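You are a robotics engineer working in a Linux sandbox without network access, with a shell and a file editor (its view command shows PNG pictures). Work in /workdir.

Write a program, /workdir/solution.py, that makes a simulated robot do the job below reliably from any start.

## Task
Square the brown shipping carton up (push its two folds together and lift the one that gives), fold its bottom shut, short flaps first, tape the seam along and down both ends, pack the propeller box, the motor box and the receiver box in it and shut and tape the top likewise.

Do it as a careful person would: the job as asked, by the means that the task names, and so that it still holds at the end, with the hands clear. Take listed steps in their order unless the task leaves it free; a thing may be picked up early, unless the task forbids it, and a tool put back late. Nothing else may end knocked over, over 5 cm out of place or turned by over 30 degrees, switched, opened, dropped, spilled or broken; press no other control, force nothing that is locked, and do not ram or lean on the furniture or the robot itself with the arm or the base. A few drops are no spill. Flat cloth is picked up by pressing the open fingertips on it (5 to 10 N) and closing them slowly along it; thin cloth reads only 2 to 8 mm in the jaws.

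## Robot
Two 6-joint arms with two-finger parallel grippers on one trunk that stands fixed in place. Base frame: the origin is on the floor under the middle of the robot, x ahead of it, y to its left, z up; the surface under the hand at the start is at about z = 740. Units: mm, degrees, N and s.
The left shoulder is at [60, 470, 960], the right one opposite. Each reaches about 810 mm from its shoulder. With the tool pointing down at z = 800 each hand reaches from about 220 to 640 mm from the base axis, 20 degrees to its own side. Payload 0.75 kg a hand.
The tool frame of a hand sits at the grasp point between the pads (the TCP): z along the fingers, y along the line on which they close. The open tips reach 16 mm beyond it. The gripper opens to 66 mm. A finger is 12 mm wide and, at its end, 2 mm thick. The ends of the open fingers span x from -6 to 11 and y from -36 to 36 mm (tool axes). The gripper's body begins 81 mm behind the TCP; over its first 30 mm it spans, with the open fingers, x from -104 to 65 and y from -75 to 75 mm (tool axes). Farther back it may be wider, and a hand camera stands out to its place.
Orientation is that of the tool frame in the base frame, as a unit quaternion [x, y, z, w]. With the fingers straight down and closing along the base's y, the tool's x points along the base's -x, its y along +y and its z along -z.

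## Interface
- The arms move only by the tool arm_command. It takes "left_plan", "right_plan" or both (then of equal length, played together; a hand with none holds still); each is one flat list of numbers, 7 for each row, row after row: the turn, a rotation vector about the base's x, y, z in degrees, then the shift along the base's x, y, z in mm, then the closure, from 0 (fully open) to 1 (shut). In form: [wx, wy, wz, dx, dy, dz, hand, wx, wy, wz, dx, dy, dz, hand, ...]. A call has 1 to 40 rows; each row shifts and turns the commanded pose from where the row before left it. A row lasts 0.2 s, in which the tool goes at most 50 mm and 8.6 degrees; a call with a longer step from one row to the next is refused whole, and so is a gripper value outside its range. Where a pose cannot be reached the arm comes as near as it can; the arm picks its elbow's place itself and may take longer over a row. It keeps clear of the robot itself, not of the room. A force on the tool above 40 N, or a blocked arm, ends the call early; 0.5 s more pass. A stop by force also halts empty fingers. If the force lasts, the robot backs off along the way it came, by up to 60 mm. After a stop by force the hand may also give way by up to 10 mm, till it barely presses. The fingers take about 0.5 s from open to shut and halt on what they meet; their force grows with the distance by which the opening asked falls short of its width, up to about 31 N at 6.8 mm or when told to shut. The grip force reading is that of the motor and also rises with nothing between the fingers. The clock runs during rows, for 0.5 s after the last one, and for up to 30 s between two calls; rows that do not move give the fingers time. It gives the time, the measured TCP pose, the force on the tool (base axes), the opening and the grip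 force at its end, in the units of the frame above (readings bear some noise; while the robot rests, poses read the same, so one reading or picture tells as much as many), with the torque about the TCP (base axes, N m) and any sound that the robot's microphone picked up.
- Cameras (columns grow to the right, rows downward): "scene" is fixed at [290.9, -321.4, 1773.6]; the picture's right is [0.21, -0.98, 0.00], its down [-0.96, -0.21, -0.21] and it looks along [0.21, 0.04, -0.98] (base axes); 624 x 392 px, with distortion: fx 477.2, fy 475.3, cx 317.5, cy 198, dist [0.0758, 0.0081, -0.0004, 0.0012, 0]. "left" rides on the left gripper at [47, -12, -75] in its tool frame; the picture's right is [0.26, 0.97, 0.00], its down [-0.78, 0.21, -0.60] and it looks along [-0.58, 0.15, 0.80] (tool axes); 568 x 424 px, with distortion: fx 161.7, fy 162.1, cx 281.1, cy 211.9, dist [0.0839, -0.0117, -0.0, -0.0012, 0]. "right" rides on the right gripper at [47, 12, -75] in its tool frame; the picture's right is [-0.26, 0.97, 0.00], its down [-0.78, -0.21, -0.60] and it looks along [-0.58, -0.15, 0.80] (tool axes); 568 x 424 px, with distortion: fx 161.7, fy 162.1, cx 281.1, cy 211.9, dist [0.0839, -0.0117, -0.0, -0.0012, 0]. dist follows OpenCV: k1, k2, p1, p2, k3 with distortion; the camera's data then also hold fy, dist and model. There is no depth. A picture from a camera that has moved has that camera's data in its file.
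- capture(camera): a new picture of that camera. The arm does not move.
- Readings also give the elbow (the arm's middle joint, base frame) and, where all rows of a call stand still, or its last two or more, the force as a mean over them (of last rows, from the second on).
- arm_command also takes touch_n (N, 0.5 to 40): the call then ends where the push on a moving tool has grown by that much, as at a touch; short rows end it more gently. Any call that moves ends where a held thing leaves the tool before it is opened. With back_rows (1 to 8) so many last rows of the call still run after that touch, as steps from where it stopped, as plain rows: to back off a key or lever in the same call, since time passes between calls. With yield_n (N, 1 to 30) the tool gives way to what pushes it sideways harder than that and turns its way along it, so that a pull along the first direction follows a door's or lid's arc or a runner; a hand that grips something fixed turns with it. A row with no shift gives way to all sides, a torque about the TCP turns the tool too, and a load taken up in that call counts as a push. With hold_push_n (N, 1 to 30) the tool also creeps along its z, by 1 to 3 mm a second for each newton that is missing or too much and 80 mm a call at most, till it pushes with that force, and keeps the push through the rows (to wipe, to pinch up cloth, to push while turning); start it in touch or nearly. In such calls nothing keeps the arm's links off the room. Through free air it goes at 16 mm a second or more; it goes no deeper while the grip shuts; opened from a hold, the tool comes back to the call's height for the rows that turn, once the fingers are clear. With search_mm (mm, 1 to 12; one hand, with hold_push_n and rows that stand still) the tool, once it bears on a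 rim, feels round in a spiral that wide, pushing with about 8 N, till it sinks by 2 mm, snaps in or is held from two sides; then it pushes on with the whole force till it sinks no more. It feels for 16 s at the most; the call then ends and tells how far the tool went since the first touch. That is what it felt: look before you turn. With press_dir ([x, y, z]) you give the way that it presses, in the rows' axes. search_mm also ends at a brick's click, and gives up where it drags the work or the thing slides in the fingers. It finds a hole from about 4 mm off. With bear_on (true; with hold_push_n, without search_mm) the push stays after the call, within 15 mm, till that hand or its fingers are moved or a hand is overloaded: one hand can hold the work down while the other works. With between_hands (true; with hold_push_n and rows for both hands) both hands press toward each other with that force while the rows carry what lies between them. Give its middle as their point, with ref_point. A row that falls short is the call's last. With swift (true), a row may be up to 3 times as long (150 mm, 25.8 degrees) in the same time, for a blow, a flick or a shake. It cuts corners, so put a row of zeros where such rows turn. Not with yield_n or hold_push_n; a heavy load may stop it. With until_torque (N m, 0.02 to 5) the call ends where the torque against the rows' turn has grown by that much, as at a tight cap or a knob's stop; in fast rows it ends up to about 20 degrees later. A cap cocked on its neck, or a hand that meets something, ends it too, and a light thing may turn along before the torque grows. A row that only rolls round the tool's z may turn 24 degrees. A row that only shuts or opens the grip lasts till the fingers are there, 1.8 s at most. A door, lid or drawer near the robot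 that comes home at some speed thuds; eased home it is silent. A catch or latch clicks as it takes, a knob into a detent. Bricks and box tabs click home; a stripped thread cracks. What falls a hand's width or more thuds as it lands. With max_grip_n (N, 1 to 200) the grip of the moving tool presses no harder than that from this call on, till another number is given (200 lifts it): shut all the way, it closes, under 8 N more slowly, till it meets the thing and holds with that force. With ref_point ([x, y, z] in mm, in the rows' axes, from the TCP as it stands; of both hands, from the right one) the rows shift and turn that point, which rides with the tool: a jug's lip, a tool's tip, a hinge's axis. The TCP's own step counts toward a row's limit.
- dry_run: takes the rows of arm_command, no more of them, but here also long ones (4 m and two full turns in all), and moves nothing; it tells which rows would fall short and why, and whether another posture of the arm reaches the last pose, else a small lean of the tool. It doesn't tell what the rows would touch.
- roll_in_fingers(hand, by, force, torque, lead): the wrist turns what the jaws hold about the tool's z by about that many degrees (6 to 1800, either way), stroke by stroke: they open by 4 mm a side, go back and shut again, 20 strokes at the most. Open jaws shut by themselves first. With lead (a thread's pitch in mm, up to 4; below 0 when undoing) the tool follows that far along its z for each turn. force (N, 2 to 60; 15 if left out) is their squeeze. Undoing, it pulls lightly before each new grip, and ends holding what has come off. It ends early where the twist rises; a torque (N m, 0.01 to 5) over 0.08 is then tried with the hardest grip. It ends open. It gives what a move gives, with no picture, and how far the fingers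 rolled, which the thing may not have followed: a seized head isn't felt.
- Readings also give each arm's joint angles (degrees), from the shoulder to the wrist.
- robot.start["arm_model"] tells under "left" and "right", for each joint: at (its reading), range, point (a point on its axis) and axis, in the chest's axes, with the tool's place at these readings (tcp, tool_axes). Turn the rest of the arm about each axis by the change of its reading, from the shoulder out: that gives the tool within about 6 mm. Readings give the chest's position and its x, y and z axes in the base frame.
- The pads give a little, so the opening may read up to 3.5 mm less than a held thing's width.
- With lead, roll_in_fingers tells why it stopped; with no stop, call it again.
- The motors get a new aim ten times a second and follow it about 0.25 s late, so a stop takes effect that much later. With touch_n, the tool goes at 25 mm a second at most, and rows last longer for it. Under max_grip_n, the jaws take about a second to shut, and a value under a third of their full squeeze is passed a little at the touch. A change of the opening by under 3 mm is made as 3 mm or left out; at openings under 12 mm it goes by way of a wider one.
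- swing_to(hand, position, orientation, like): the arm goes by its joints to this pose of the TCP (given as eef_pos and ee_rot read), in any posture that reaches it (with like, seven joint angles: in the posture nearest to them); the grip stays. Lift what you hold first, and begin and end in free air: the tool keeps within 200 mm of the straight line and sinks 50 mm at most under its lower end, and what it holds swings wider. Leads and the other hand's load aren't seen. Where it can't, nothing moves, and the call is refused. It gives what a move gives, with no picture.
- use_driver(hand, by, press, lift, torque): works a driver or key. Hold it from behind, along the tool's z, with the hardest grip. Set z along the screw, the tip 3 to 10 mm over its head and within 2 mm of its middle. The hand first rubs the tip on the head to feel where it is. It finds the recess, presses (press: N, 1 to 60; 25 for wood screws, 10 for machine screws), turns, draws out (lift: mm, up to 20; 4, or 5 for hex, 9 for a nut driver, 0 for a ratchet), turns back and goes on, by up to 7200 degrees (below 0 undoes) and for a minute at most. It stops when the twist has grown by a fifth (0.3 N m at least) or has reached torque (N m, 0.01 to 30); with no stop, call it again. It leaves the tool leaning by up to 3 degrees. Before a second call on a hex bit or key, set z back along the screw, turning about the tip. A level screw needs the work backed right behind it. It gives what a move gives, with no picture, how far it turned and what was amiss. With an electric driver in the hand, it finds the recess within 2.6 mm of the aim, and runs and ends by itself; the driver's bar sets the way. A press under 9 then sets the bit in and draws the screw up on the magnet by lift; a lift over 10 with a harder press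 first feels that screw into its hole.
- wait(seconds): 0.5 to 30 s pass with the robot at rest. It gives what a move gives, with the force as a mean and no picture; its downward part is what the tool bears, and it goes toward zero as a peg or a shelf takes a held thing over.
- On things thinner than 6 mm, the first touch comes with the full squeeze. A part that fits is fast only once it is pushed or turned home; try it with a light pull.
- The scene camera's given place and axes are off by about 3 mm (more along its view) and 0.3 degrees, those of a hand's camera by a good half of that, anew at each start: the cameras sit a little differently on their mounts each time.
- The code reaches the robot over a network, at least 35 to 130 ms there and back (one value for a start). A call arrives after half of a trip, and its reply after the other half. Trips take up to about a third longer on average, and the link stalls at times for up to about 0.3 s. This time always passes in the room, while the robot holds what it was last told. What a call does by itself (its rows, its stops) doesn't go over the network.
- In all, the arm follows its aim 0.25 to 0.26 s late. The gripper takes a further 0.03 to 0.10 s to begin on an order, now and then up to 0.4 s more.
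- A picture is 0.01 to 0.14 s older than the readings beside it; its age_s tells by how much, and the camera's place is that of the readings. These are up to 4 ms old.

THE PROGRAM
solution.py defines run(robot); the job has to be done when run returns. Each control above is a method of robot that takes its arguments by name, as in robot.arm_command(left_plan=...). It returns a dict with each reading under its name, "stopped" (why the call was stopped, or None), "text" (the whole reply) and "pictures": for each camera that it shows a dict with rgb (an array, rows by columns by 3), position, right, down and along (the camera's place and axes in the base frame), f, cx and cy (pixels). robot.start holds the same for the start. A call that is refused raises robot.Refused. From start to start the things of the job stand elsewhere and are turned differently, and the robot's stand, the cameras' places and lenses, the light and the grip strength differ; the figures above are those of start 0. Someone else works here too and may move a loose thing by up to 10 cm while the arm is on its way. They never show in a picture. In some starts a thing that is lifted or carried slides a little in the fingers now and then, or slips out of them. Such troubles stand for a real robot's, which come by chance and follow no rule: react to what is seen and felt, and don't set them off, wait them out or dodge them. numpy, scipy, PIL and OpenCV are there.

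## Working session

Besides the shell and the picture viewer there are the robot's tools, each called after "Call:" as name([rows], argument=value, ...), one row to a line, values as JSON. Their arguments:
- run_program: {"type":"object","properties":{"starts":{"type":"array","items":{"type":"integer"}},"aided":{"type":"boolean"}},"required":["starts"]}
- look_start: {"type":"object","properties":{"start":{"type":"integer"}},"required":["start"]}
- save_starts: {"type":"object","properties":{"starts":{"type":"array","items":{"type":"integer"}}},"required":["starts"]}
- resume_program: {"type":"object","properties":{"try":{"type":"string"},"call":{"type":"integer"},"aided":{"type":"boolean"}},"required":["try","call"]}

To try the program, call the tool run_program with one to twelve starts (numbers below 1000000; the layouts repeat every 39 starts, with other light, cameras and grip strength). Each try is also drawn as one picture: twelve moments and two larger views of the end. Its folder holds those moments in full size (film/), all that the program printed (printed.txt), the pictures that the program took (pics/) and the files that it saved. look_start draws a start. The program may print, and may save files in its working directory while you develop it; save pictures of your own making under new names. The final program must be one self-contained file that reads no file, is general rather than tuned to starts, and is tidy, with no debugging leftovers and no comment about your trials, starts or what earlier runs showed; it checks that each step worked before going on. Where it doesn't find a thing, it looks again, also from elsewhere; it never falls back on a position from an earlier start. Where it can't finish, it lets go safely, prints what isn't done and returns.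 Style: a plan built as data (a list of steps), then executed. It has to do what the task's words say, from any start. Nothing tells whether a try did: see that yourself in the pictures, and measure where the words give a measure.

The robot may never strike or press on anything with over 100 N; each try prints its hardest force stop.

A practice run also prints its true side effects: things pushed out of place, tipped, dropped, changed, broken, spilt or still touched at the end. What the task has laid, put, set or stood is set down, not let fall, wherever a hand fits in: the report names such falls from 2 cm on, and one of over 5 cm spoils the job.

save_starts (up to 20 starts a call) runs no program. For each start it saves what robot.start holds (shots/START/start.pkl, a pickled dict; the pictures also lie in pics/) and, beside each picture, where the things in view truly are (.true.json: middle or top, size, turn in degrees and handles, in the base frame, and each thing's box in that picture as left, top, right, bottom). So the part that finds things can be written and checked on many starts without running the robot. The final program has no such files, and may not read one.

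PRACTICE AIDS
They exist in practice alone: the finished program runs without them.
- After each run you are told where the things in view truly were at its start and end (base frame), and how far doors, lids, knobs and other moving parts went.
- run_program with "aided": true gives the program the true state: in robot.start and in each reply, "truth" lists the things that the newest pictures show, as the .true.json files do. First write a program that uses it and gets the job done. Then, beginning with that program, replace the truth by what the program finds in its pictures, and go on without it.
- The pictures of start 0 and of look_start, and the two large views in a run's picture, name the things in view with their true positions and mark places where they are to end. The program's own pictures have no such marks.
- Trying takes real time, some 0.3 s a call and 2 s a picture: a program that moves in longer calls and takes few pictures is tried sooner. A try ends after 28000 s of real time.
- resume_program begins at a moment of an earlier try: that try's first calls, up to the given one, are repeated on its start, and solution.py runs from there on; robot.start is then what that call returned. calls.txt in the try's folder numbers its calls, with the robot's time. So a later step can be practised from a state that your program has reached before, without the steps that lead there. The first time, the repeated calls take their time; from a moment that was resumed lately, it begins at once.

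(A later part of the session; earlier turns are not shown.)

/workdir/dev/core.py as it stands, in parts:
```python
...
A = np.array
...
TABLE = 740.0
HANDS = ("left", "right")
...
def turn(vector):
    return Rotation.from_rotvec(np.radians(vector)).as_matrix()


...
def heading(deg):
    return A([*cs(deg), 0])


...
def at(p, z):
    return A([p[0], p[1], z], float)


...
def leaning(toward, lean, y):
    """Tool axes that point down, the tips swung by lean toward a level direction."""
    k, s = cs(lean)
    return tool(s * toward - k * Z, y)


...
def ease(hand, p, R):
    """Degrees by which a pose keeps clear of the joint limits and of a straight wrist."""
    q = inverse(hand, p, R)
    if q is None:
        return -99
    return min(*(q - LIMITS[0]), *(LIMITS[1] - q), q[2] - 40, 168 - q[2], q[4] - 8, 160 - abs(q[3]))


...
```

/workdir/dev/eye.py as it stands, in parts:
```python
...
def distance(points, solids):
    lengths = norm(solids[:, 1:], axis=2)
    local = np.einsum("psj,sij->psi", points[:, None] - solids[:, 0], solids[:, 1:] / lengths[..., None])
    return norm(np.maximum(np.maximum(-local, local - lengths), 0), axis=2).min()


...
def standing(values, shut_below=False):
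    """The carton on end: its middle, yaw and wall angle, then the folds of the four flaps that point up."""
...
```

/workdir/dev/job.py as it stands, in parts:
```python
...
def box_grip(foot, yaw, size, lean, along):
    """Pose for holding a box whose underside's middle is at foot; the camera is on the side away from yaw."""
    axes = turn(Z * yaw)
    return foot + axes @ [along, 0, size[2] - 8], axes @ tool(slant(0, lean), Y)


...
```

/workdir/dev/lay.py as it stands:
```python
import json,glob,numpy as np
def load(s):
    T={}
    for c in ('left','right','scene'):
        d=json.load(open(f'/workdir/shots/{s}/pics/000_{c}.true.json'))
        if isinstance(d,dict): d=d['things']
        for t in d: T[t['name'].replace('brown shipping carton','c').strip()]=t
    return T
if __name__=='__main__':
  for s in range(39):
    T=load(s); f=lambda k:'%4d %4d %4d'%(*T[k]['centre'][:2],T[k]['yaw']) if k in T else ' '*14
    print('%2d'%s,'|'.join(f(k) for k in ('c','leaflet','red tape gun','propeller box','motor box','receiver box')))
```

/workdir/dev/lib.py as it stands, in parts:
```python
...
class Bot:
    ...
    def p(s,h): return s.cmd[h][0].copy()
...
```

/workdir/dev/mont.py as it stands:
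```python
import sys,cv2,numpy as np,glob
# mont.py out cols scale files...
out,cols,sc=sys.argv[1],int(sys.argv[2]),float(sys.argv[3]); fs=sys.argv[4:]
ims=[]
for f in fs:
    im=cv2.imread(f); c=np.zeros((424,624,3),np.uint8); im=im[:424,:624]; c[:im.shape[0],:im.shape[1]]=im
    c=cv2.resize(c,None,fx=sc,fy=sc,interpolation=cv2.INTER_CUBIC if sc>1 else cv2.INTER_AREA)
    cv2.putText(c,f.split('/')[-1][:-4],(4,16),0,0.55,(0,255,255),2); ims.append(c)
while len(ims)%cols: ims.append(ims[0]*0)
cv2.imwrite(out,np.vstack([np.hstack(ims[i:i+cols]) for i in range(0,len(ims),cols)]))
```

```bash
cd /workdir; for r in 008 009 010 011 012; do d=$(ls -d runs/${r}_*|head -1); echo "=== $d"; cut -c1-200 $d/log.txt | tail -32; done; python3 dev/mont.py v/a.png 3 0.9 $(ls runs/011_start20/pics/*right.png | head -3) $(ls runs/011_start20/pics/*left.png | head -3)
```

```text
=== runs/008_start3
    r p[ 414.6 -388.   758. ] e[-0.4 -9.  -1.5] er[ 0.6  1.2 -0.4] F[ 0.3 -5.7  0.3] T[ 50 250 110] w7.0 g0.0
    truth [437.0, -91.0, 742.0] -91.0 0 BBF=0 fBF=0 LBF=0 RBF=-0 BTF=0 fTF=0 LTF=0 BW=178 LW=2 RW=2
[15.0]   
    r p[ 414.9 -387.7  758. ] e[ -0.1 -12.7  -1.5] er[ 0.6  1.2 -0.9] F[ 1.2 -7.   1.9] T[-50 270 110] w6.8 g0.0
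    truth [438.0, -90.0, 742.0] -91.0 0 BBF=0 fBF=0 LBF=0 RBF=-0 BTF=0 fTF=0 LTF=0 BW=178 LW=2 RW=2
[17.0]   
    r p[ 413.7 -382.1  772.2] e[ -1.3 -11.1  -7.3] er[ 0.2  1.6 -0.9] F[ 3.5 -5.  -7.1] T[-100 -210 -100] w7.2 g0.2
    truth [440.0, -86.0, 746.0] -92.0 2 BBF=0 fBF=0 LBF=0 RBF=-0 BTF=0 fTF=0 LTF=0 RTF=-0 BW=178 LW=2 RW=2
[18.8] 20  
    r p[ 422.5 -376.2  801.4] e[ -2.5 -12.   -7.9] er[-0.3  1.7 -0.5] F[-2.6 -6.3 -5. ] T[-320 -160   80] w7.4 g0.3
    truth [447.0, -80.0, 756.0] -91.0 7 BBF=0 fBF=0 LBF=0 RBF=-0 BTF=0 fTF=0 LTF=0 RTF=-0 BW=178 LW=2 RW=2
[20.4] 35  
    r p[ 426.9 -365.1  836.5] e[  1.9 -18.2  -8.3] er[-0.4  1.5 -1.6] F[ -1.6 -11.6  -3.1] T[-320 -100   70] w7.4 g0.8
    truth [453.0, -72.0, 767.0] -92.0 12 BBF=0 fBF=0 LBF=0 RBF=-0 BTF=0 fTF=0 LTF=0 RTF=-0 BW=178 LW=2 RW=2
[22.1] 50  
    r p[ 432.  -343.4  868. ] e[  7.  -23.1  -5.6] er[-0.4  0.9 -2.6] F[ -2.3 -14.3  -0.6] T[-220  -40   70] w7.4 g0.5
    truth [460.0, -61.0, 778.0] -92.0 18 BBF=0 fBF=0 LBF=0 RBF=-0 BTF=0 fTF=0 LTF=0 RTF=-0 BW=178 LW=2 RW=2
   STOP stopped in row 7 (right hand): the arm was blocked (hand on something outside); the commanded pose is now the measured one
[24.5] 70 stopped in row 7 (right hand): t 
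    r p[ 447.4 -325.1  897.4] e[0. 0. 0.] er[0. 0. 0.] F[-1.9 -0.9  0.4] T[170  20  20] w7.2 g0.1
    truth [470.0, -50.0, 787.0] -91.0 22 BBF=0 fBF=0 LBF=0 RBF=-0 BTF=0 fTF=0 LTF=0 RTF=-0 BW=178 LW=2 RW=2
[27.9] 90  
    r p[ 445.  -260.7  906.7] e[ 20.  -42.4  -2.9] er[-0.4  0.4 -5.6] F[ -5.5 -22.2   4.6] T[240 120 440] w7.8 g1.9
    truth [500.0, 5.0, 790.0] -98.0 24 BBF=0 fBF=0 LBF=0 RBF=-0 BTF=0 fTF=0 LTF=0 RTF=-0 BW=178 LW=2 RW=2
   STOP stopped in row 4 (right hand): the arm was blocked (hand on something outside); the commanded pose is now the measured one
[29.7] 100 stopped in row 4 (right hand): t 
    r p[ 453.7 -243.9  910.7] e[0. 0. 0.] er[0. 0. 0.] F[-2.  -1.3  0.5] T[160  60 -10] w7.4 g0.5
    truth [510.0, 21.0, 791.0] -98.0 24 BBF=0 fBF=0 LBF=0 RBF=-0 BTF=0 fTF=0 LTF=0 RTF=-0 BW=178 LW=2 RW=2
[31.5]   
    r p[ 452.1 -341.7  934.1] e[-1.6  2.2 -6.6] er[ 0.4  1.1 -0.1] F[ 0.3  0.9 -5.7] T[-100  -80 -200] w7.2 g0.0
    truth [510.0, 10.0, 742.0] -98.0 0 BBF=0 fBF=-0 LBF=0 RBF=-0 fTF=-0 LTF=0 RTF=-0 BW=178 LW=2 RW=2
    truth [510.0, 10.0, 742.0] -98.0 0 BBF=0 fBF=-0 LBF=0 RBF=-0 fTF=-0 LTF=0 RTF=-0 BW=178 LW=2 RW=2
=== runs/009_start3
    l p[460.8  21.4 757.5] e[10.8 11.4  4.6] er[-0.3  1.   1. ] F[-11.1  15.5   6.8] T[-190 -120   40] w6.7 g0.1
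    r p[ 432.  -398.9  757. ] e[ -3.  -12.9  -2.4] er[ 0.2  1.6 -1.1] F[-5.9 -5.8 -0.9] T[  40 -260  -20] w7.2 g0.0
    truth [438.0, -103.0, 742.0] -90.0 0 BBF=0.0 fBF=0.0 LBF=0.0 RBF=-0.0 BTF=0.0 fTF=0.0 LTF=0.0 BW=178.0 LW=2.0 RW=2.0
[18.1]   
    l p[462.5  21.1 757.6] e[17.5 18.1  5.7] er[-0.1  1.   1.4] F[-11.   18.7   8.6] T[-170 -110   20] w6.8 g0.4
    r p[ 433.  -399.   757.7] e[ -2.  -20.   -1.7] er[ 0.   1.6 -1.7] F[-6.4 -9.4 -0.4] T[  50 -270  -40] w7.2 g0.1
    truth [439.0, -103.0, 742.0] -90.0 0 BBF=0.0 fBF=0.0 LBF=0.0 RBF=-0.0 BTF=0.0 fTF=0.0 LTF=0.0 BW=178.0 LW=2.0 RW=2.0
[20.4]   
    l p[465.   20.8 757.5] e[25.  24.8  6.6] er[0.1 0.8 2.2] F[-10.9  20.4   8.9] T[-130  -20   40] w6.7 g0.6
    r p[ 434.3 -399.2  758.4] e[ -0.7 -27.2  -1. ] er[-0.2  1.7 -2.2] F[ -7.5 -12.4   0.4] T[  20 -280  -10] w7.2 g0.1
    truth [441.0, -103.0, 742.0] -91.0 0 BBF=0.0 fBF=0.0 LBF=0.0 RBF=-0.0 BTF=0.0 fTF=0.0 LTF=0.0 BW=178.0 LW=2.0 RW=2.0
[22.6]   
    l p[467.3  20.1 757.6] e[32.3 31.1  7.7] er[0.2 0.6 2.9] F[-11.3  24.3  12.8] T[-60  40   0] w6.7 g0.2
    r p[ 435.9 -399.8  758.7] e[  0.9 -34.8  -0.7] er[-0.3  1.4 -2.7] F[ -8.9 -15.8   1.8] T[ -30 -250  -30] w7.2 g0.1
    truth [443.0, -104.0, 742.0] -91.0 0 BBF=0.0 fBF=0.0 LBF=0.0 RBF=-0.0 BTF=0.0 fTF=0.1 LTF=0.0 BW=178.0 LW=2.0 RW=2.0
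[24.8]   
    l p[470.4  19.4 757.4] e[40.4 37.4  8.5] er[0.3 0.4 3.6] F[-12.2  28.3  15. ] T[-100  -20    0] w6.7 g0.1
    r p[ 437.5 -400.1  758.9] e[  2.5 -42.1  -0.5] er[-0.6  1.4 -3.3] F[ -9.5 -19.7   2. ] T[  20 -260  -10] w7.2 g0.1
    truth [446.0, -105.0, 742.0] -91.0 0 BBF=0.0 fBF=0.0 LBF=0.0 RBF=-0.0 BTF=0.0 fTF=0.1 LTF=0.0 BW=178.0 LW=2.0 RW=2.0
    truth [446.0, -105.0, 742.0] -91.0 0 BBF=0.0 fBF=0.0 LBF=0.0 RBF=-0.0 BTF=0.0 fTF=0.1 LTF=0.0 BW=178.0 LW=2.0 RW=2.0
[27.2]   
    l p[470.9  19.2 757.5] e[40.9 37.2  8.6] er[0.3 0.4 3.6] F[-9.1 25.  14.1] T[ 20  60 -30] w6.5 g0.1
    r p[ 433.8 -399.8  759.7] e[ -1.2 -41.8  -9.7] er[-0.7  2.6 -3.4] F[ -2.5 -17.6  -6.8] T[   0 -230   10] w7.2 g0.0
    truth [445.0, -104.0, 743.0] -92.0 0 BBF=0.0 fBF=-0.0 LBF=0.0 RBF=-0.0 BTF=0.0 fTF=0.1 LTF=0.0 BW=178.0 LW=2.0 RW=2.0
[29.4]   
    l p[471.3  19.5 757.5] e[41.3 37.5  8.6] er[0.3 0.3 3.6] F[-7.6 23.6 13.4] T[ 80 110  10] w6.5 g0.0
    r p[ 433.7 -399.4  768.6] e[ -1.3 -41.4 -10.8] er[-0.9  2.8 -3.3] F[ -1.1 -17.4  -7.4] T[  10 -240  -10] w7.2 g0.0
    truth [445.0, -104.0, 745.0] -92.0 2 BBF=0.0 fBF=-0.0 LBF=0.0 RBF=-0.0 BTF=0.0 fTF=0.1 LTF=0.0 BW=178.0 LW=2.0 RW=2.0
[31.6]   
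    l p[471.6  19.5 757.5] e[41.6 37.5  8.6] er[0.2 0.4 3.7] F[-6.9 22.4 13.1] T[ 60 130  10] w6.3 g0.0
    r p[ 433.5 -398.6  778.5] e[ -1.5 -40.6 -10.9] er[-0.9  2.8 -3.3] F[ -2.1 -16.9  -6.9] T[  60 -250  -40] w7.2 g0.1
    truth [445.0, -104.0, 748.0] -92.0 3 BBF=0.0 fBF=-0.0 LBF=0.0 RBF=-0.0 BTF=0.0 fTF=0.1 LTF=0.0 BW=178.0 LW=2.0 RW=2.0
=== runs/010_start20
    r p[ 374.9 -236.4  797.1] e[-3.2 -2.6 -3.3] er[ 0.6  0.4 -0.8] F[ 1.5  0.2 -6.7] T[ -90 -180 -190] w0.0 g24.9
    truth [369.0, 26.0, 742.0] -88.0 0 BBF=0.0 fBF=0.0 LBF=0.0 RBF=-0.0 BTF=0.0 fTF=0.0 LTF=0.0 BW=178.0 LW=2.0 RW=2.0
[20.2]   
    l p[364.4 152.7 774.7] e[-0.1 -3.2 -0.5] er[-0.6  0.3  0.7] F[-3.2  3.8  3. ] T[ -80  160 -180] w0.0 g24.8
    r p[ 377.3 -274.7  789.3] e[-2.2 -0.9  5.9] er[ 1.1 -0.2 -0.3] F[-4.7 -3.1  3. ] T[120 130 250] w0.0 g25.3
    truth [369.0, 26.0, 742.0] -88.0 0 BBF=0.0 fBF=0.0 LBF=0.0 RBF=-0.0 BTF=0.0 fTF=0.0 LTF=0.0 BW=178.0 LW=2.0 RW=2.0
[23.0]   
    l p[366.9 131.4 776.3] e[ 1.7 -4.5  1.1] er[-0.9  0.2  0.9] F[-4.9  4.   3.7] T[-120  200  -60] w0.0 g24.5
    r p[ 376.7 -254.5  788.3] e[-2.1 -0.7  4.9] er[ 1.1 -0.3 -0.5] F[-5.1 -2.3  4.1] T[ 90 140 230] w0.0 g24.7
    truth [369.0, 26.0, 742.0] -88.0 0 BBF=0.0 fBF=0.0 LBF=0.0 RBF=-0.0 BTF=0.0 fTF=0.0 LTF=0.0 BW=178.0 LW=2.0 RW=2.0
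[25.6]   
    l p[367.1 111.3 776.3] e[ 1.2 -4.6  1.1] er[-0.7  0.2  0.9] F[-5.1  4.6  3.5] T[-150  210  -70] w0.0 g24.9
    r p[ 376.3 -235.   788.7] e[-1.8 -1.2  5.3] er[ 1.  -0.4 -0.5] F[-4.8 -2.5  3.9] T[150 170 180] w0.0 g24.9
    truth [369.0, 26.0, 742.0] -88.0 0 BBF=0.0 fBF=0.0 LBF=0.0 RBF=-0.0 BTF=0.0 fTF=0.0 LTF=0.0 BW=178.0 LW=2.0 RW=2.0
[27.6]   
    r p[ 374.7 -235.5  799.5] e[-3.4 -1.7 -3.9] er[ 0.5  0.7 -0.9] F[-0.2  0.3 -7.2] T[ -70 -200 -170] w0.0 g24.8
    truth [369.0, 26.0, 742.0] -88.0 0 BBF=0.0 fBF=0.0 LBF=0.0 RBF=-0.0 BTF=0.0 fTF=0.0 LTF=0.0 BW=178.0 LW=2.0 RW=2.0
[31.6]   
    l p[365.1 150.8 775.6] e[ 0.6 -5.1  0.4] er[-0.8  0.4  1. ] F[-3.9  3.3  3.1] T[-130  170 -130] w0.0 g25.6
    r p[ 378.6 -274.8  784.1] e[-0.9 -1.   5.7] er[ 1.2 -0.2 -0.7] F[-4.5 -2.   4.8] T[110 170 220] w0.0 g25.0
    truth [369.0, 26.0, 742.0] -88.0 0 BBF=0.0 fBF=0.0 LBF=0.0 RBF=-0.0 BTF=0.0 fTF=0.0 LTF=0.0 BW=178.0 LW=2.0 RW=2.0
[34.3]   
    l p[365.7 130.6 777. ] e[ 0.5 -5.3  1.8] er[-0.9  0.2  0.9] F[-4.5  4.3  3.4] T[-150  230  -50] w0.0 g25.0
    r p[ 377.5 -254.5  784.1] e[-1.3 -0.7  5.7] er[ 1.1 -0.4 -0.4] F[-5.2 -2.1  3.9] T[100 180 180] w0.0 g24.7
    truth [369.0, 26.0, 742.0] -88.0 0 BBF=0.0 fBF=0.0 LBF=0.0 RBF=-0.0 BTF=0.0 fTF=0.0 LTF=0.0 BW=178.0 LW=2.0 RW=2.0
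[37.0]   
    l p[367.2 110.4 776.3] e[ 1.3 -5.5  1.1] er[-0.8  0.4  1. ] F[-4.6  4.5  3.4] T[-160  220  -90] w0.0 g25.0
    r p[ 377.  -234.7  783.7] e[-1.1 -0.9  5.3] er[ 1.1 -0.3 -0.5] F[-5.4 -3.   4.1] T[100 110 160] w0.0 g25.3
    truth [369.0, 26.0, 742.0] -88.0 0 BBF=0.0 fBF=0.0 LBF=0.0 RBF=-0.0 BTF=0.0 fTF=0.0 LTF=0.0 BW=178.0 LW=2.0 RW=2.0
[39.0]   
    r p[ 375.  -235.4  795.2] e[-3.1 -1.6 -3.2] er[ 0.5  0.5 -0.8] F[-0.1  0.1 -6.9] T[-100 -190 -170] w0.0 g25.1
    truth [369.0, 26.0, 742.0] -88.0 0 BBF=0.0 fBF=0.0 LBF=0.0 RBF=-0.0 BTF=0.0 fTF=0.0 LTF=0.0 BW=178.0 LW=2.0 RW=2.0
=== runs/011_start20
   STOP stopped in row 10 (left hand): the force on the tool passed its limit at 40 N (the readings are from after the stop); the commanded pose is now the measured one
[10.8]  stopped in row 10 (left hand): t 
    l p[392.2 139.5 756. ] e[0. 0. 0.] er[0. 0. 0.] F[ 2.5 -1.9 -0.9] T[  10 -220  100] w0.0 g0.0
    r p[ 389.2 -241.3  765.5] e[0. 0. 0.] er[0. 0. 0.] F[ 5.1  2.2 -1.7] T[-30  10  10] w0.0 g25.6
    truth [373.0, -1.0, 742.0] -90.0 0 BBF=0.0 fBF=0.0 LBF=0.0 RBF=0.0 BTF=0.0 fTF=0.0 LTF=0.0 BW=178.0 LW=2.0 RW=2.0
[12.8]   
    r p[ 386.6 -243.2  778.8] e[-2.6 -1.9 -6.7] er[-0.4  0.8 -0. ] F[ 2.3  1.8 -6.9] T[ -50 -200 -190] w0.0 g24.8
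    truth [374.0, -2.0, 742.0] -90.0 0 BBF=0.0 fBF=0.0 LBF=0.0 RBF=0.0 BTF=0.0 fTF=0.0 LTF=0.0 BW=178.0 LW=2.0 RW=2.0
[17.8]   
    l p[380.3 158.2 755.3] e[0.7 5.8 2.7] er[0.1 0.2 0.4] F[-6.5  8.4  8.8] T[-50 200 -60] w0.1 g0.6
    r p[ 391.8 -274.3  764.2] e[-2.6 -3.   2.9] er[ 0.1 -0.  -0. ] F[-5.1 -2.9  3.4] T[ 80 200 180] w0.0 g24.8
    truth [374.0, -1.0, 743.0] -90.0 1 BBF=0.0 fBF=0.0 LBF=0.0 RBF=0.0 BTF=0.0 fTF=0.0 LTF=0.0 BW=178.0 LW=2.0 RW=2.0
   STOP stopped in row 8 (left hand): the force on the tool passed its limit at 40 N (the readings are from after the stop); the commanded pose is now the measured one
[20.0]  stopped in row 8 (left hand): th 
    l p[386.  141.5 755.2] e[0. 0. 0.] er[0. 0. 0.] F[ 0.6 -1.9 -0.8] T[ 100 -260   50] w0.0 g0.1
    r p[ 392.3 -250.8  764.8] e[0. 0. 0.] er[0. 0. 0.] F[ 3.9  2.4 -1.3] T[-20 -40 -80] w0.0 g25.0
    truth [373.0, 5.0, 743.0] -90.0 1 BBF=0.0 fBF=0.0 LBF=0.0 RBF=0.0 BTF=0.0 fTF=0.0 LTF=0.0 BW=178.0 LW=2.0 RW=2.0
[22.0]   
    r p[ 391.4 -253.   778.6] e[-0.9 -2.2 -6.2] er[-0.4  0.5 -0.1] F[ 5.3  2.3 -6.5] T[ -30 -210 -180] w0.0 g24.5
    truth [373.0, 5.0, 742.0] -90.0 0 BBF=0.0 fBF=0.0 LBF=0.0 RBF=0.0 BTF=0.0 fTF=0.0 LTF=0.0 BW=178.0 LW=2.0 RW=2.0
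[26.6]   
    l p[379.  153.5 756. ] e[-0.6  1.1  3.4] er[-0.2  0.1  0.1] F[-3.6  4.4  4. ] T[-150  200  -40] w0.0 g0.1
    r p[ 395.  -277.3  760.3] e[ 0.6 -6.   5. ] er[ 0.2 -0.4 -0.3] F[-5.2 -5.4 10. ] T[ 80 250 190] w0.0 g24.8
    truth [374.0, 6.0, 746.0] -90.0 2 BBF=0.0 fBF=0.0 LBF=0.0 BTF=0.0 fTF=0.0 LTF=0.0 BW=178.0 LW=2.0 RW=2.0
   STOP stopped in row 10 (left hand): the force on the tool passed its limit at 40 N (the readings are from after the stop); the commanded pose is now the measured one
[29.2]  stopped in row 10 (left hand): t 
    l p[389.1 139.6 754.6] e[0. 0. 0.] er[0. 0. 0.] F[-0.1 -0.3  0.9] T[  70 -230   70] w0.0 g0.0
    r p[ 401.  -250.2  760.9] e[0. 0. 0.] er[0. 0. 0.] F[2.8 1.3 1.5] T[ -70  -80 -110] w0.0 g25.3
    truth [378.0, 14.0, 746.0] -91.0 2 BBF=0.0 fBF=0.1 LBF=0.0 BTF=0.0 fTF=0.0 LTF=0.0 BW=178.0 LW=2.0 RW=2.0
[31.2]   
    r p[ 400.4 -252.6  774.8] e[-0.6 -2.4 -6.1] er[-0.4  0.4 -0. ] F[ 6.5  2.  -7.4] T[ -50 -170 -160] w0.0 g24.8
    truth [378.0, 13.0, 746.0] -91.0 2 BBF=0.0 fBF=0.1 LBF=0.0 BTF=0.0 fTF=0.0 LTF=0.0 BW=178.0 LW=2.0 RW=2.0
=== runs/012_start20
: [235.0, -369.0, 1188.8]
right joints allow a turn about the tool's z of: [240.0, -110.0]

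    truth [369.0, 38.0, 743.0] -86.0 0 BBF=0.0 fBF=0.0 LBF=0.0 RBF=-0.0 BTF=0.0 fTF=0.0 LTF=0.0 RTF=-0.0 BW=178.0 LW=2.0 RW=2.0
[17.3] 20  
    l p[382.6 165.6 755.4] e[3.4 3.2 7.4] er[-0.4 -0.3  1.1] F[-3.5  5.7 13.5] T[-20 -60 120] w0.0 g24.6
    r p[ 405.8 -248.7  760.5] e[11.8 12.6  4.1] er[-1.3  2.2 -3.5] F[ -8.4 -21.7   8.3] T[ -10 -210  -50] w0.0 g24.7
: [241.1, -365.0, 1183.0]
right joints allow a turn about the tool's z of: [230.0, -110.0]

    truth [372.0, 41.0, 744.0] -85.0 1 BBF=0.0 fBF=-0.0 LBF=0.0 RBF=-0.0 BTF=0.0 fTF=0.0 LTF=0.0 RTF=0.0 BW=178.0 LW=2.0 RW=2.0
   STOP stopped in row 8 (right hand): the arm was blocked (hand on something outside); the commanded pose is now the measured one
[19.5] 30 stopped in row 8 (right hand): t 
    l p[384.1 168.6 755.4] e[4.9 6.2 7.4] er[-0.4 -0.2  1.5] F[-4.7  8.8 15.9] T[ 110 -170    0] w0.0 g24.7
    r p[ 416.8 -245.2  760. ] e[0. 0. 0.] er[0. 0. 0.] F[ -8.5 -27.4  10.1] T[-120   80   50] w0.0 g24.8
: [246.1, -362.0, 1178.0]
right joints allow a turn about the tool's z of: [230.0, -110.0]

    truth [376.0, 44.0, 744.0] -84.0 1 BBF=0.0 fBF=-0.0 LBF=0.0 RBF=-0.0 BTF=0.0 fTF=0.0 LTF=0.0 RTF=0.0 BW=178.0 LW=2.0 RW=2.0
   STOP stopped in row 16 (right hand): the arm was blocked (hand on something outside); the commanded pose is now the measured one
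[23.2] 30 stopped in row 16 (right hand):  
    l p[389.6 178.1 755.1] e[10.4 15.7  7.1] er[-0.2  0.5  3.2] F[-1.6  5.3  4.9] T[  50 -170  160] w0.0 g25.0
    r p[ 447.4 -232.8  760.1] e[0. 0. 0.] er[0. 0. 0.] F[ -6.5 -17.3   5.5] T[-150   90   60] w0.0 g24.4
: [260.1, -352.7, 1160.0]
right joints allow a turn about the tool's z of: [220.0, -120.0]

    truth [389.0, 53.0, 744.0] -80.0 1 BBF=0.0 fBF=-0.0 LBF=0.0 RBF=0.0 BTF=0.0 fTF=0.0 LTF=0.0 RTF=0.0 BW=178.0 LW=2.0 RW=2.0
    truth [389.0, 53.0, 744.0] -80.0 1 BBF=0.0 fBF=-0.0 LBF=0.0 RBF=0.0 BTF=0.0 fTF=0.0 LTF=0.0 RTF=0.0 BW=178.0 LW=2.0 RW=2.0
[25.9]   
    l p[393.5 183.  755.2] e[14.3 20.6  7.2] er[-0.5  0.5  3.9] F[-1.8  6.1  6.8] T[  90 -100  160] w0.0 g24.9
    r p[ 471.4 -222.8  778.4] e[24.  10.  -1.7] er[-1.8 -0.3 -4.3] F[ -6.4 -22.1   1.6] T[  50 -250  -50] w0.0 g25.1
    truth [399.0, 58.0, 749.0] -77.0 1 BBF=0.0 fBF=-0.0 LBF=0.0 RBF=0.0 BTF=0.0 fTF=0.0 LTF=0.0 BW=178.0 LW=2.0 RW=2.0
```

View /workdir/v/a.png

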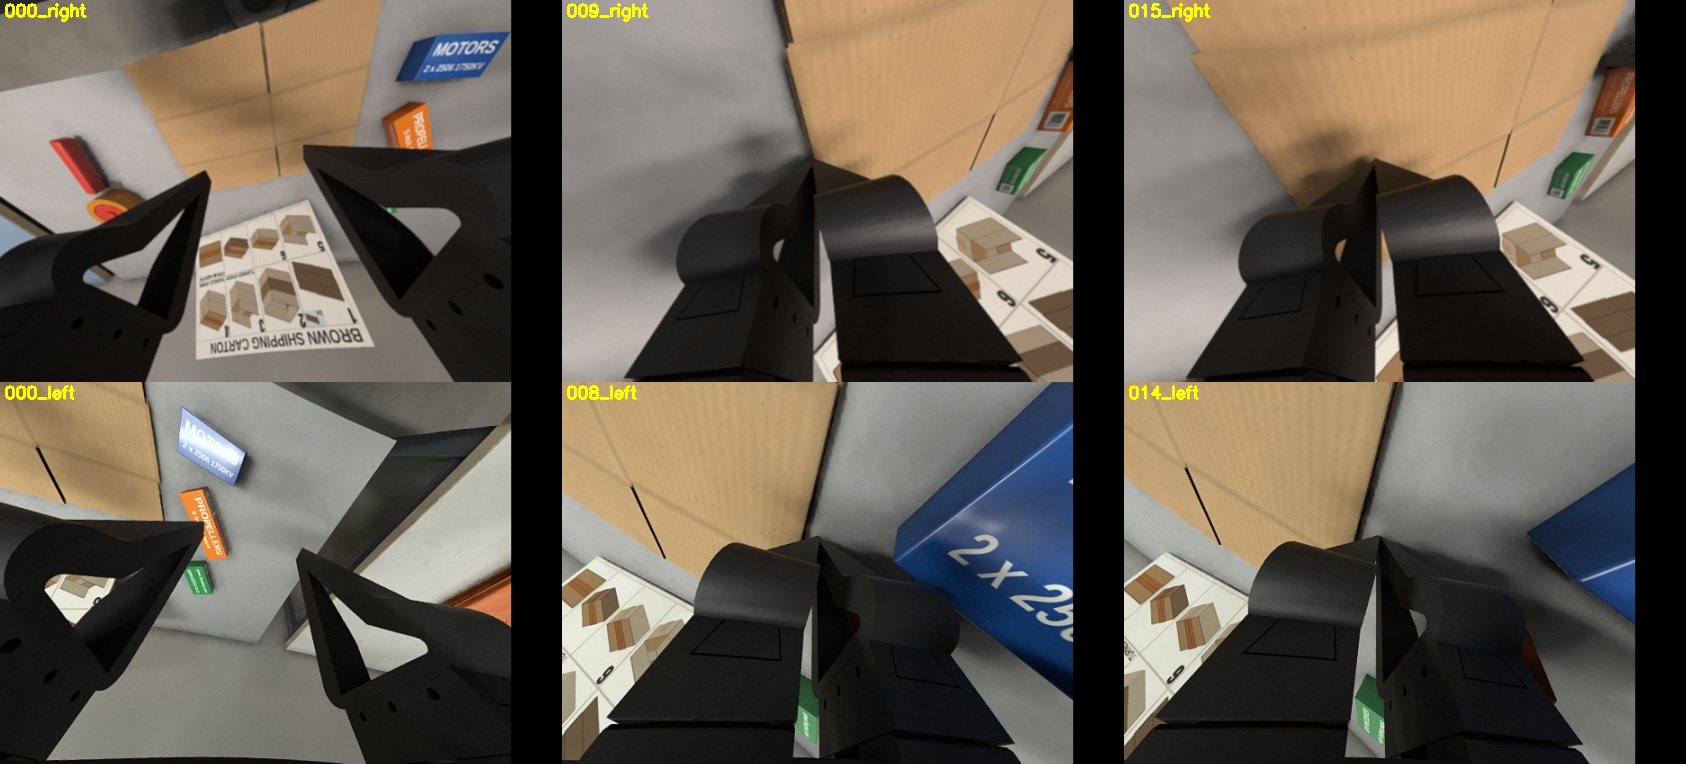

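```bash
cd /workdir; cat > /tmp/t5.py <<'EOF'
import sys; sys.path.insert(0,'/workdir/dev')
from rig import *; from job import *
for ahead in (0,40):
  c=A([380+.6*ahead,0,180,90,-31,0,-31,0.]); solids=standing(c,True); along=heading(c[2])
  for lean in (15,20,25,30,35):
    out=[]
    for hand in HANDS:
      R=leaning(-along,lean,np.cross(Z,-along))
      poses=[(at(c,TABLE+h)+a*along-10*heading(c[2]+90)-R@[10,0,4],R) for a,h in ((-45,215),(-68,70),(-68,46),(-46,46))]
      out.append([(round(ease(hand,*p)),round(distance(p[0]+HAND_SKIN@p[1].T,solids))) for p in poses])
    print(ahead,lean,out)
  for name,grip,way in (('propeller box',(25,46),[(12,0,205),(28,3,60),(28,5,7)]),('motor box',(15,20),[(-15,-10,205),(-35,-10,60),(-35,-10,7)]),('receiver box',(14,31),[(-2,-20,205),(-2,-20,70),(-2,-20,46)])):
    poses=[box_grip(at(c,TABLE)+turn(Z*c[2])@s,c[2]+90,BOXES[name].size,*grip) for s in way]
    print(name,[(round(ease('left',*p)),round(distance(p[0]+HAND_SKIN@p[1].T,solids))) for p in poses])
EOF
python3 /tmp/t5.py; ls runs/100_*/9_*.pkl; cat dev/S; cat /tmp/all.sh; cat /tmp/f.py
```

```text
0 15 [[(-6, 110), (7, 8), (8, 5), (15, 0)], [(-99, 110), (-5, 8), (-4, 5), (5, 0)]]
0 20 [[(2, 108), (13, 15), (13, 1), (17, 2)], [(-12, 108), (3, 15), (4, 1), (11, 2)]]
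0 25 [[(9, 105), (18, 15), (16, 1), (19, 4)], [(-2, 105), (9, 15), (10, 1), (15, 4)]]
0 30 [[(15, 102), (20, 13), (17, 1), (20, 1)], [(5, 102), (14, 13), (13, 1), (16, 1)]]
0 35 [[(20, 98), (21, 11), (18, 0), (20, 0)], [(11, 98), (17, 11), (14, 0), (17, 0)]]
propeller box [(14, 101), (26, 14), (20, 14)]
motor box [(3, 111), (16, 7), (16, 7)]
receiver box [(8, 108), (24, 33), (22, 21)]
40 15 [[(-99, 110), (-4, 8), (-3, 5), (7, 0)], [(-99, 110), (-99, 8), (-99, 5), (-5, 0)]]
40 20 [[(-9, 108), (4, 15), (5, 1), (13, 2)], [(-99, 108), (-9, 15), (-7, 1), (3, 2)]]
40 25 [[(1, 105), (11, 15), (11, 1), (16, 4)], [(-15, 105), (0, 15), (1, 1), (9, 4)]]
40 30 [[(8, 102), (16, 13), (14, 1), (17, 1)], [(-3, 102), (7, 13), (7, 1), (13, 1)]]
40 35 [[(14, 98), (18, 11), (15, 0), (18, 0)], [(4, 98), (12, 11), (11, 0), (14, 0)]]
propeller box [(6, 101), (23, 14), (18, 14)]
motor box [(-9, 111), (8, 7), (10, 7)]
receiver box [(-2, 108), (17, 33), (18, 21)]
runs/100_start100/9_281.pkl
runs/100_start110/9_292.pkl
runs/100_start114/9_304.pkl
runs/100_start115/9_282.pkl
runs/100_start29/9_271.pkl
runs/100_start32/9_279.pkl
runs/100_start34/9_275.pkl
runs/100_start36/9_299.pkl
runs/100_start55/9_323.pkl
runs/100_start75/9_307.pkl
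#!/bin/bash
# summary of a batch: S 082
for d in /workdir/runs/$1*; do echo "== $(basename $d): $(grep -E '^(FAILED|ALL|CRASH)' $d/log.txt) $(grep -E '^\[[0-9]' $d/log.txt | tail -1 | cut -d']' -f1) $(grep -E '^    sealed' $d/log.txt | sed -E 's/np.float64//g; s/\].*//; s/[()]//g; s/(\.[0-9][0-9])[0-9]*/\1/g' | tr -d '\n' | sed 's/ *sealed//g') $(grep -E '^    inside' $d/log.txt | sed 's/    inside//' | tr '\n' ';')"; grep -E "^[a-z].*: |Error" $d/log.txt | cut -c1-130 | sed 's/^/     /'; done
echo ${S:-$(seq 0 38)} | tr " " "\n" | xargs -P2 -I{} sh -c "python3 /tmp/f.py {} $1 > /tmp/f{}.txt 2>&1"
for s in ${S:-$(seq 0 38)}; do awk -v s=$s '/^==/{st=$2} / hh /{ if($2<hh||!n){hh=$2;hs=st}; if($4<pl||!n){pl=$4;ps=st}; if($8<th||!n){th=$8;ts=st}; n++} /^[a-z].*: |Error/{e=$0; es=st} /^\[/{t=$2} END{print s, "hh",hh,hs,"plat",pl,ps,"leaf",th,ts,t,es,e}' /tmp/f$s.txt; done | cut -c1-170
"""offline run on a layout with perfect sight: f.py start [last stage]"""
import sys; sys.path.insert(0,'/workdir/dev')
from rig import *; from job import *
import lay, job, eye
n=int(sys.argv[1]); T=lay.load(n); F=Fake(n); V=View(F.start['pictures']['scene'])
import os; rng=np.random.default_rng([n,int(os.environ.get('NOISE',0))]); SH=rng.normal(size=3)*[6,6,1]*('NOISE' in os.environ)
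pl=lambda k:A([*T[k]['centre'][:2],T[k]['yaw']],float)+SH
def blank_(s):
    if s.flat is None: s.flat=pl('c') if 'c' in T else find_blank(V)
    s.withdraw(*HANDS); return s.flat
Job.see_blank=blank_
Job.see_box=lambda s,name,*v:s.boxes.setdefault(name,pl(name))
def sg(s,*v):
    if s.gun is None: s.gun=pl('red tape gun') if 'red tape gun' in T else A([460,-560,10.])
    s.gun_home=s.gun; return s.gun
Job.see_gun=sg
def fc(v,g,*a):
    g=g.copy()
    if g[3]==88: g[3]=91
    return Fit(g,1,0,0)
job.shear_seen=lambda *a:0; job.find_carton=fc; job.match_carton=fc; job.taped=lambda *a:1; job.inside_shares=lambda *a:(1,1); job.TRIES=1
Eyes.calibrate=lambda *a:None
job.match_gun=lambda v,p,x,*a:(x,1); job.match=lambda sh,g,*a,**k:Fit(g,1,0,0)
job.table_edges=lambda v:A(eye.table_edges(V))+[float(os.environ.get('NEAR',0)),0]
if job.find_leaflet(V) is not None: F.clear=skin(leaflet(job.find_leaflet(V))[:,:]*1,16)[:0]; F.leaf=leaflet(job.find_leaflet(V))
F.clear=None
_fl=job.find_leaflet
def fl(v):
    j=Count.job
    if j.nudged: F.leaf=leaflet(j.leaflet); return j.leaflet
    return _fl(V)
job.find_leaflet=fl
play(F,0,int(sys.argv[2]) if sys.argv[2:] else 99)
```

```bash
cd /workdir; ls dev; wc -l dev/head.txt dev/core.py dev/eye.py dev/job.py; cat dev/head.txt; cat /tmp/ed.py; cat /tmp/all.sh
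```

```text
L
S
TE.py
TL
TS.py
V
__pycache__
boxset.py
build.py
core.py
core_085.py
crop.py
drop.py
eye.py
eye_080.py
eye_082.py
eye_100.py
eye_101.py
eye_109.py
fric.py
geo.py
gun.py
head.txt
job.py
job_066.py
job_067.py
job_069.py
job_075.py
job_080.py
job_082.py
job_083.py
job_085.py
job_090.py
job_100.py
job_101.py
job_105.py
job_109.py
lay.py
lib.py
mo.py
mont.py
ortho.py
pics.py
plan.py
rig.py
sol_dev.py
solution_088.py
solution_101.py
tp.py
     4 dev/head.txt
   290 dev/core.py
   648 dev/eye.py
  1206 dev/job.py
  2148 total
"""Square a flat carton up, shut and tape its bottom, pack three boxes in it, and shut and tape its top.

The work is the list PLAN at the end of this file. Units are mm, degrees and N, in the robot's base frame.
"""
def sub(f,a,b):
    t=open(f).read(); assert t.count(a)==1,(a,t.count(a)); open(f,'w').write(t.replace(a,b))
C='/workdir/dev/core.py'; J='/workdir/dev/job.py'; EY='/workdir/dev/eye.py'
echo ${S:-$(seq 0 38)} | tr " " "\n" | xargs -P2 -I{} sh -c "python3 /tmp/f.py {} $1 > /tmp/f{}.txt 2>&1"
for s in ${S:-$(seq 0 38)}; do awk -v s=$s '/^==/{st=$2} / hh /{ if($2<hh||!n){hh=$2;hs=st}; if($4<pl||!n){pl=$4;ps=st}; if($8<th||!n){th=$8;ts=st}; n++} /^[a-z].*: |Error/{e=$0; es=st} /^\[/{t=$2} END{print s, "hh",hh,hs,"plat",pl,ps,"leaf",th,ts,t,es,e}' /tmp/f$s.txt; done | cut -c1-170
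```

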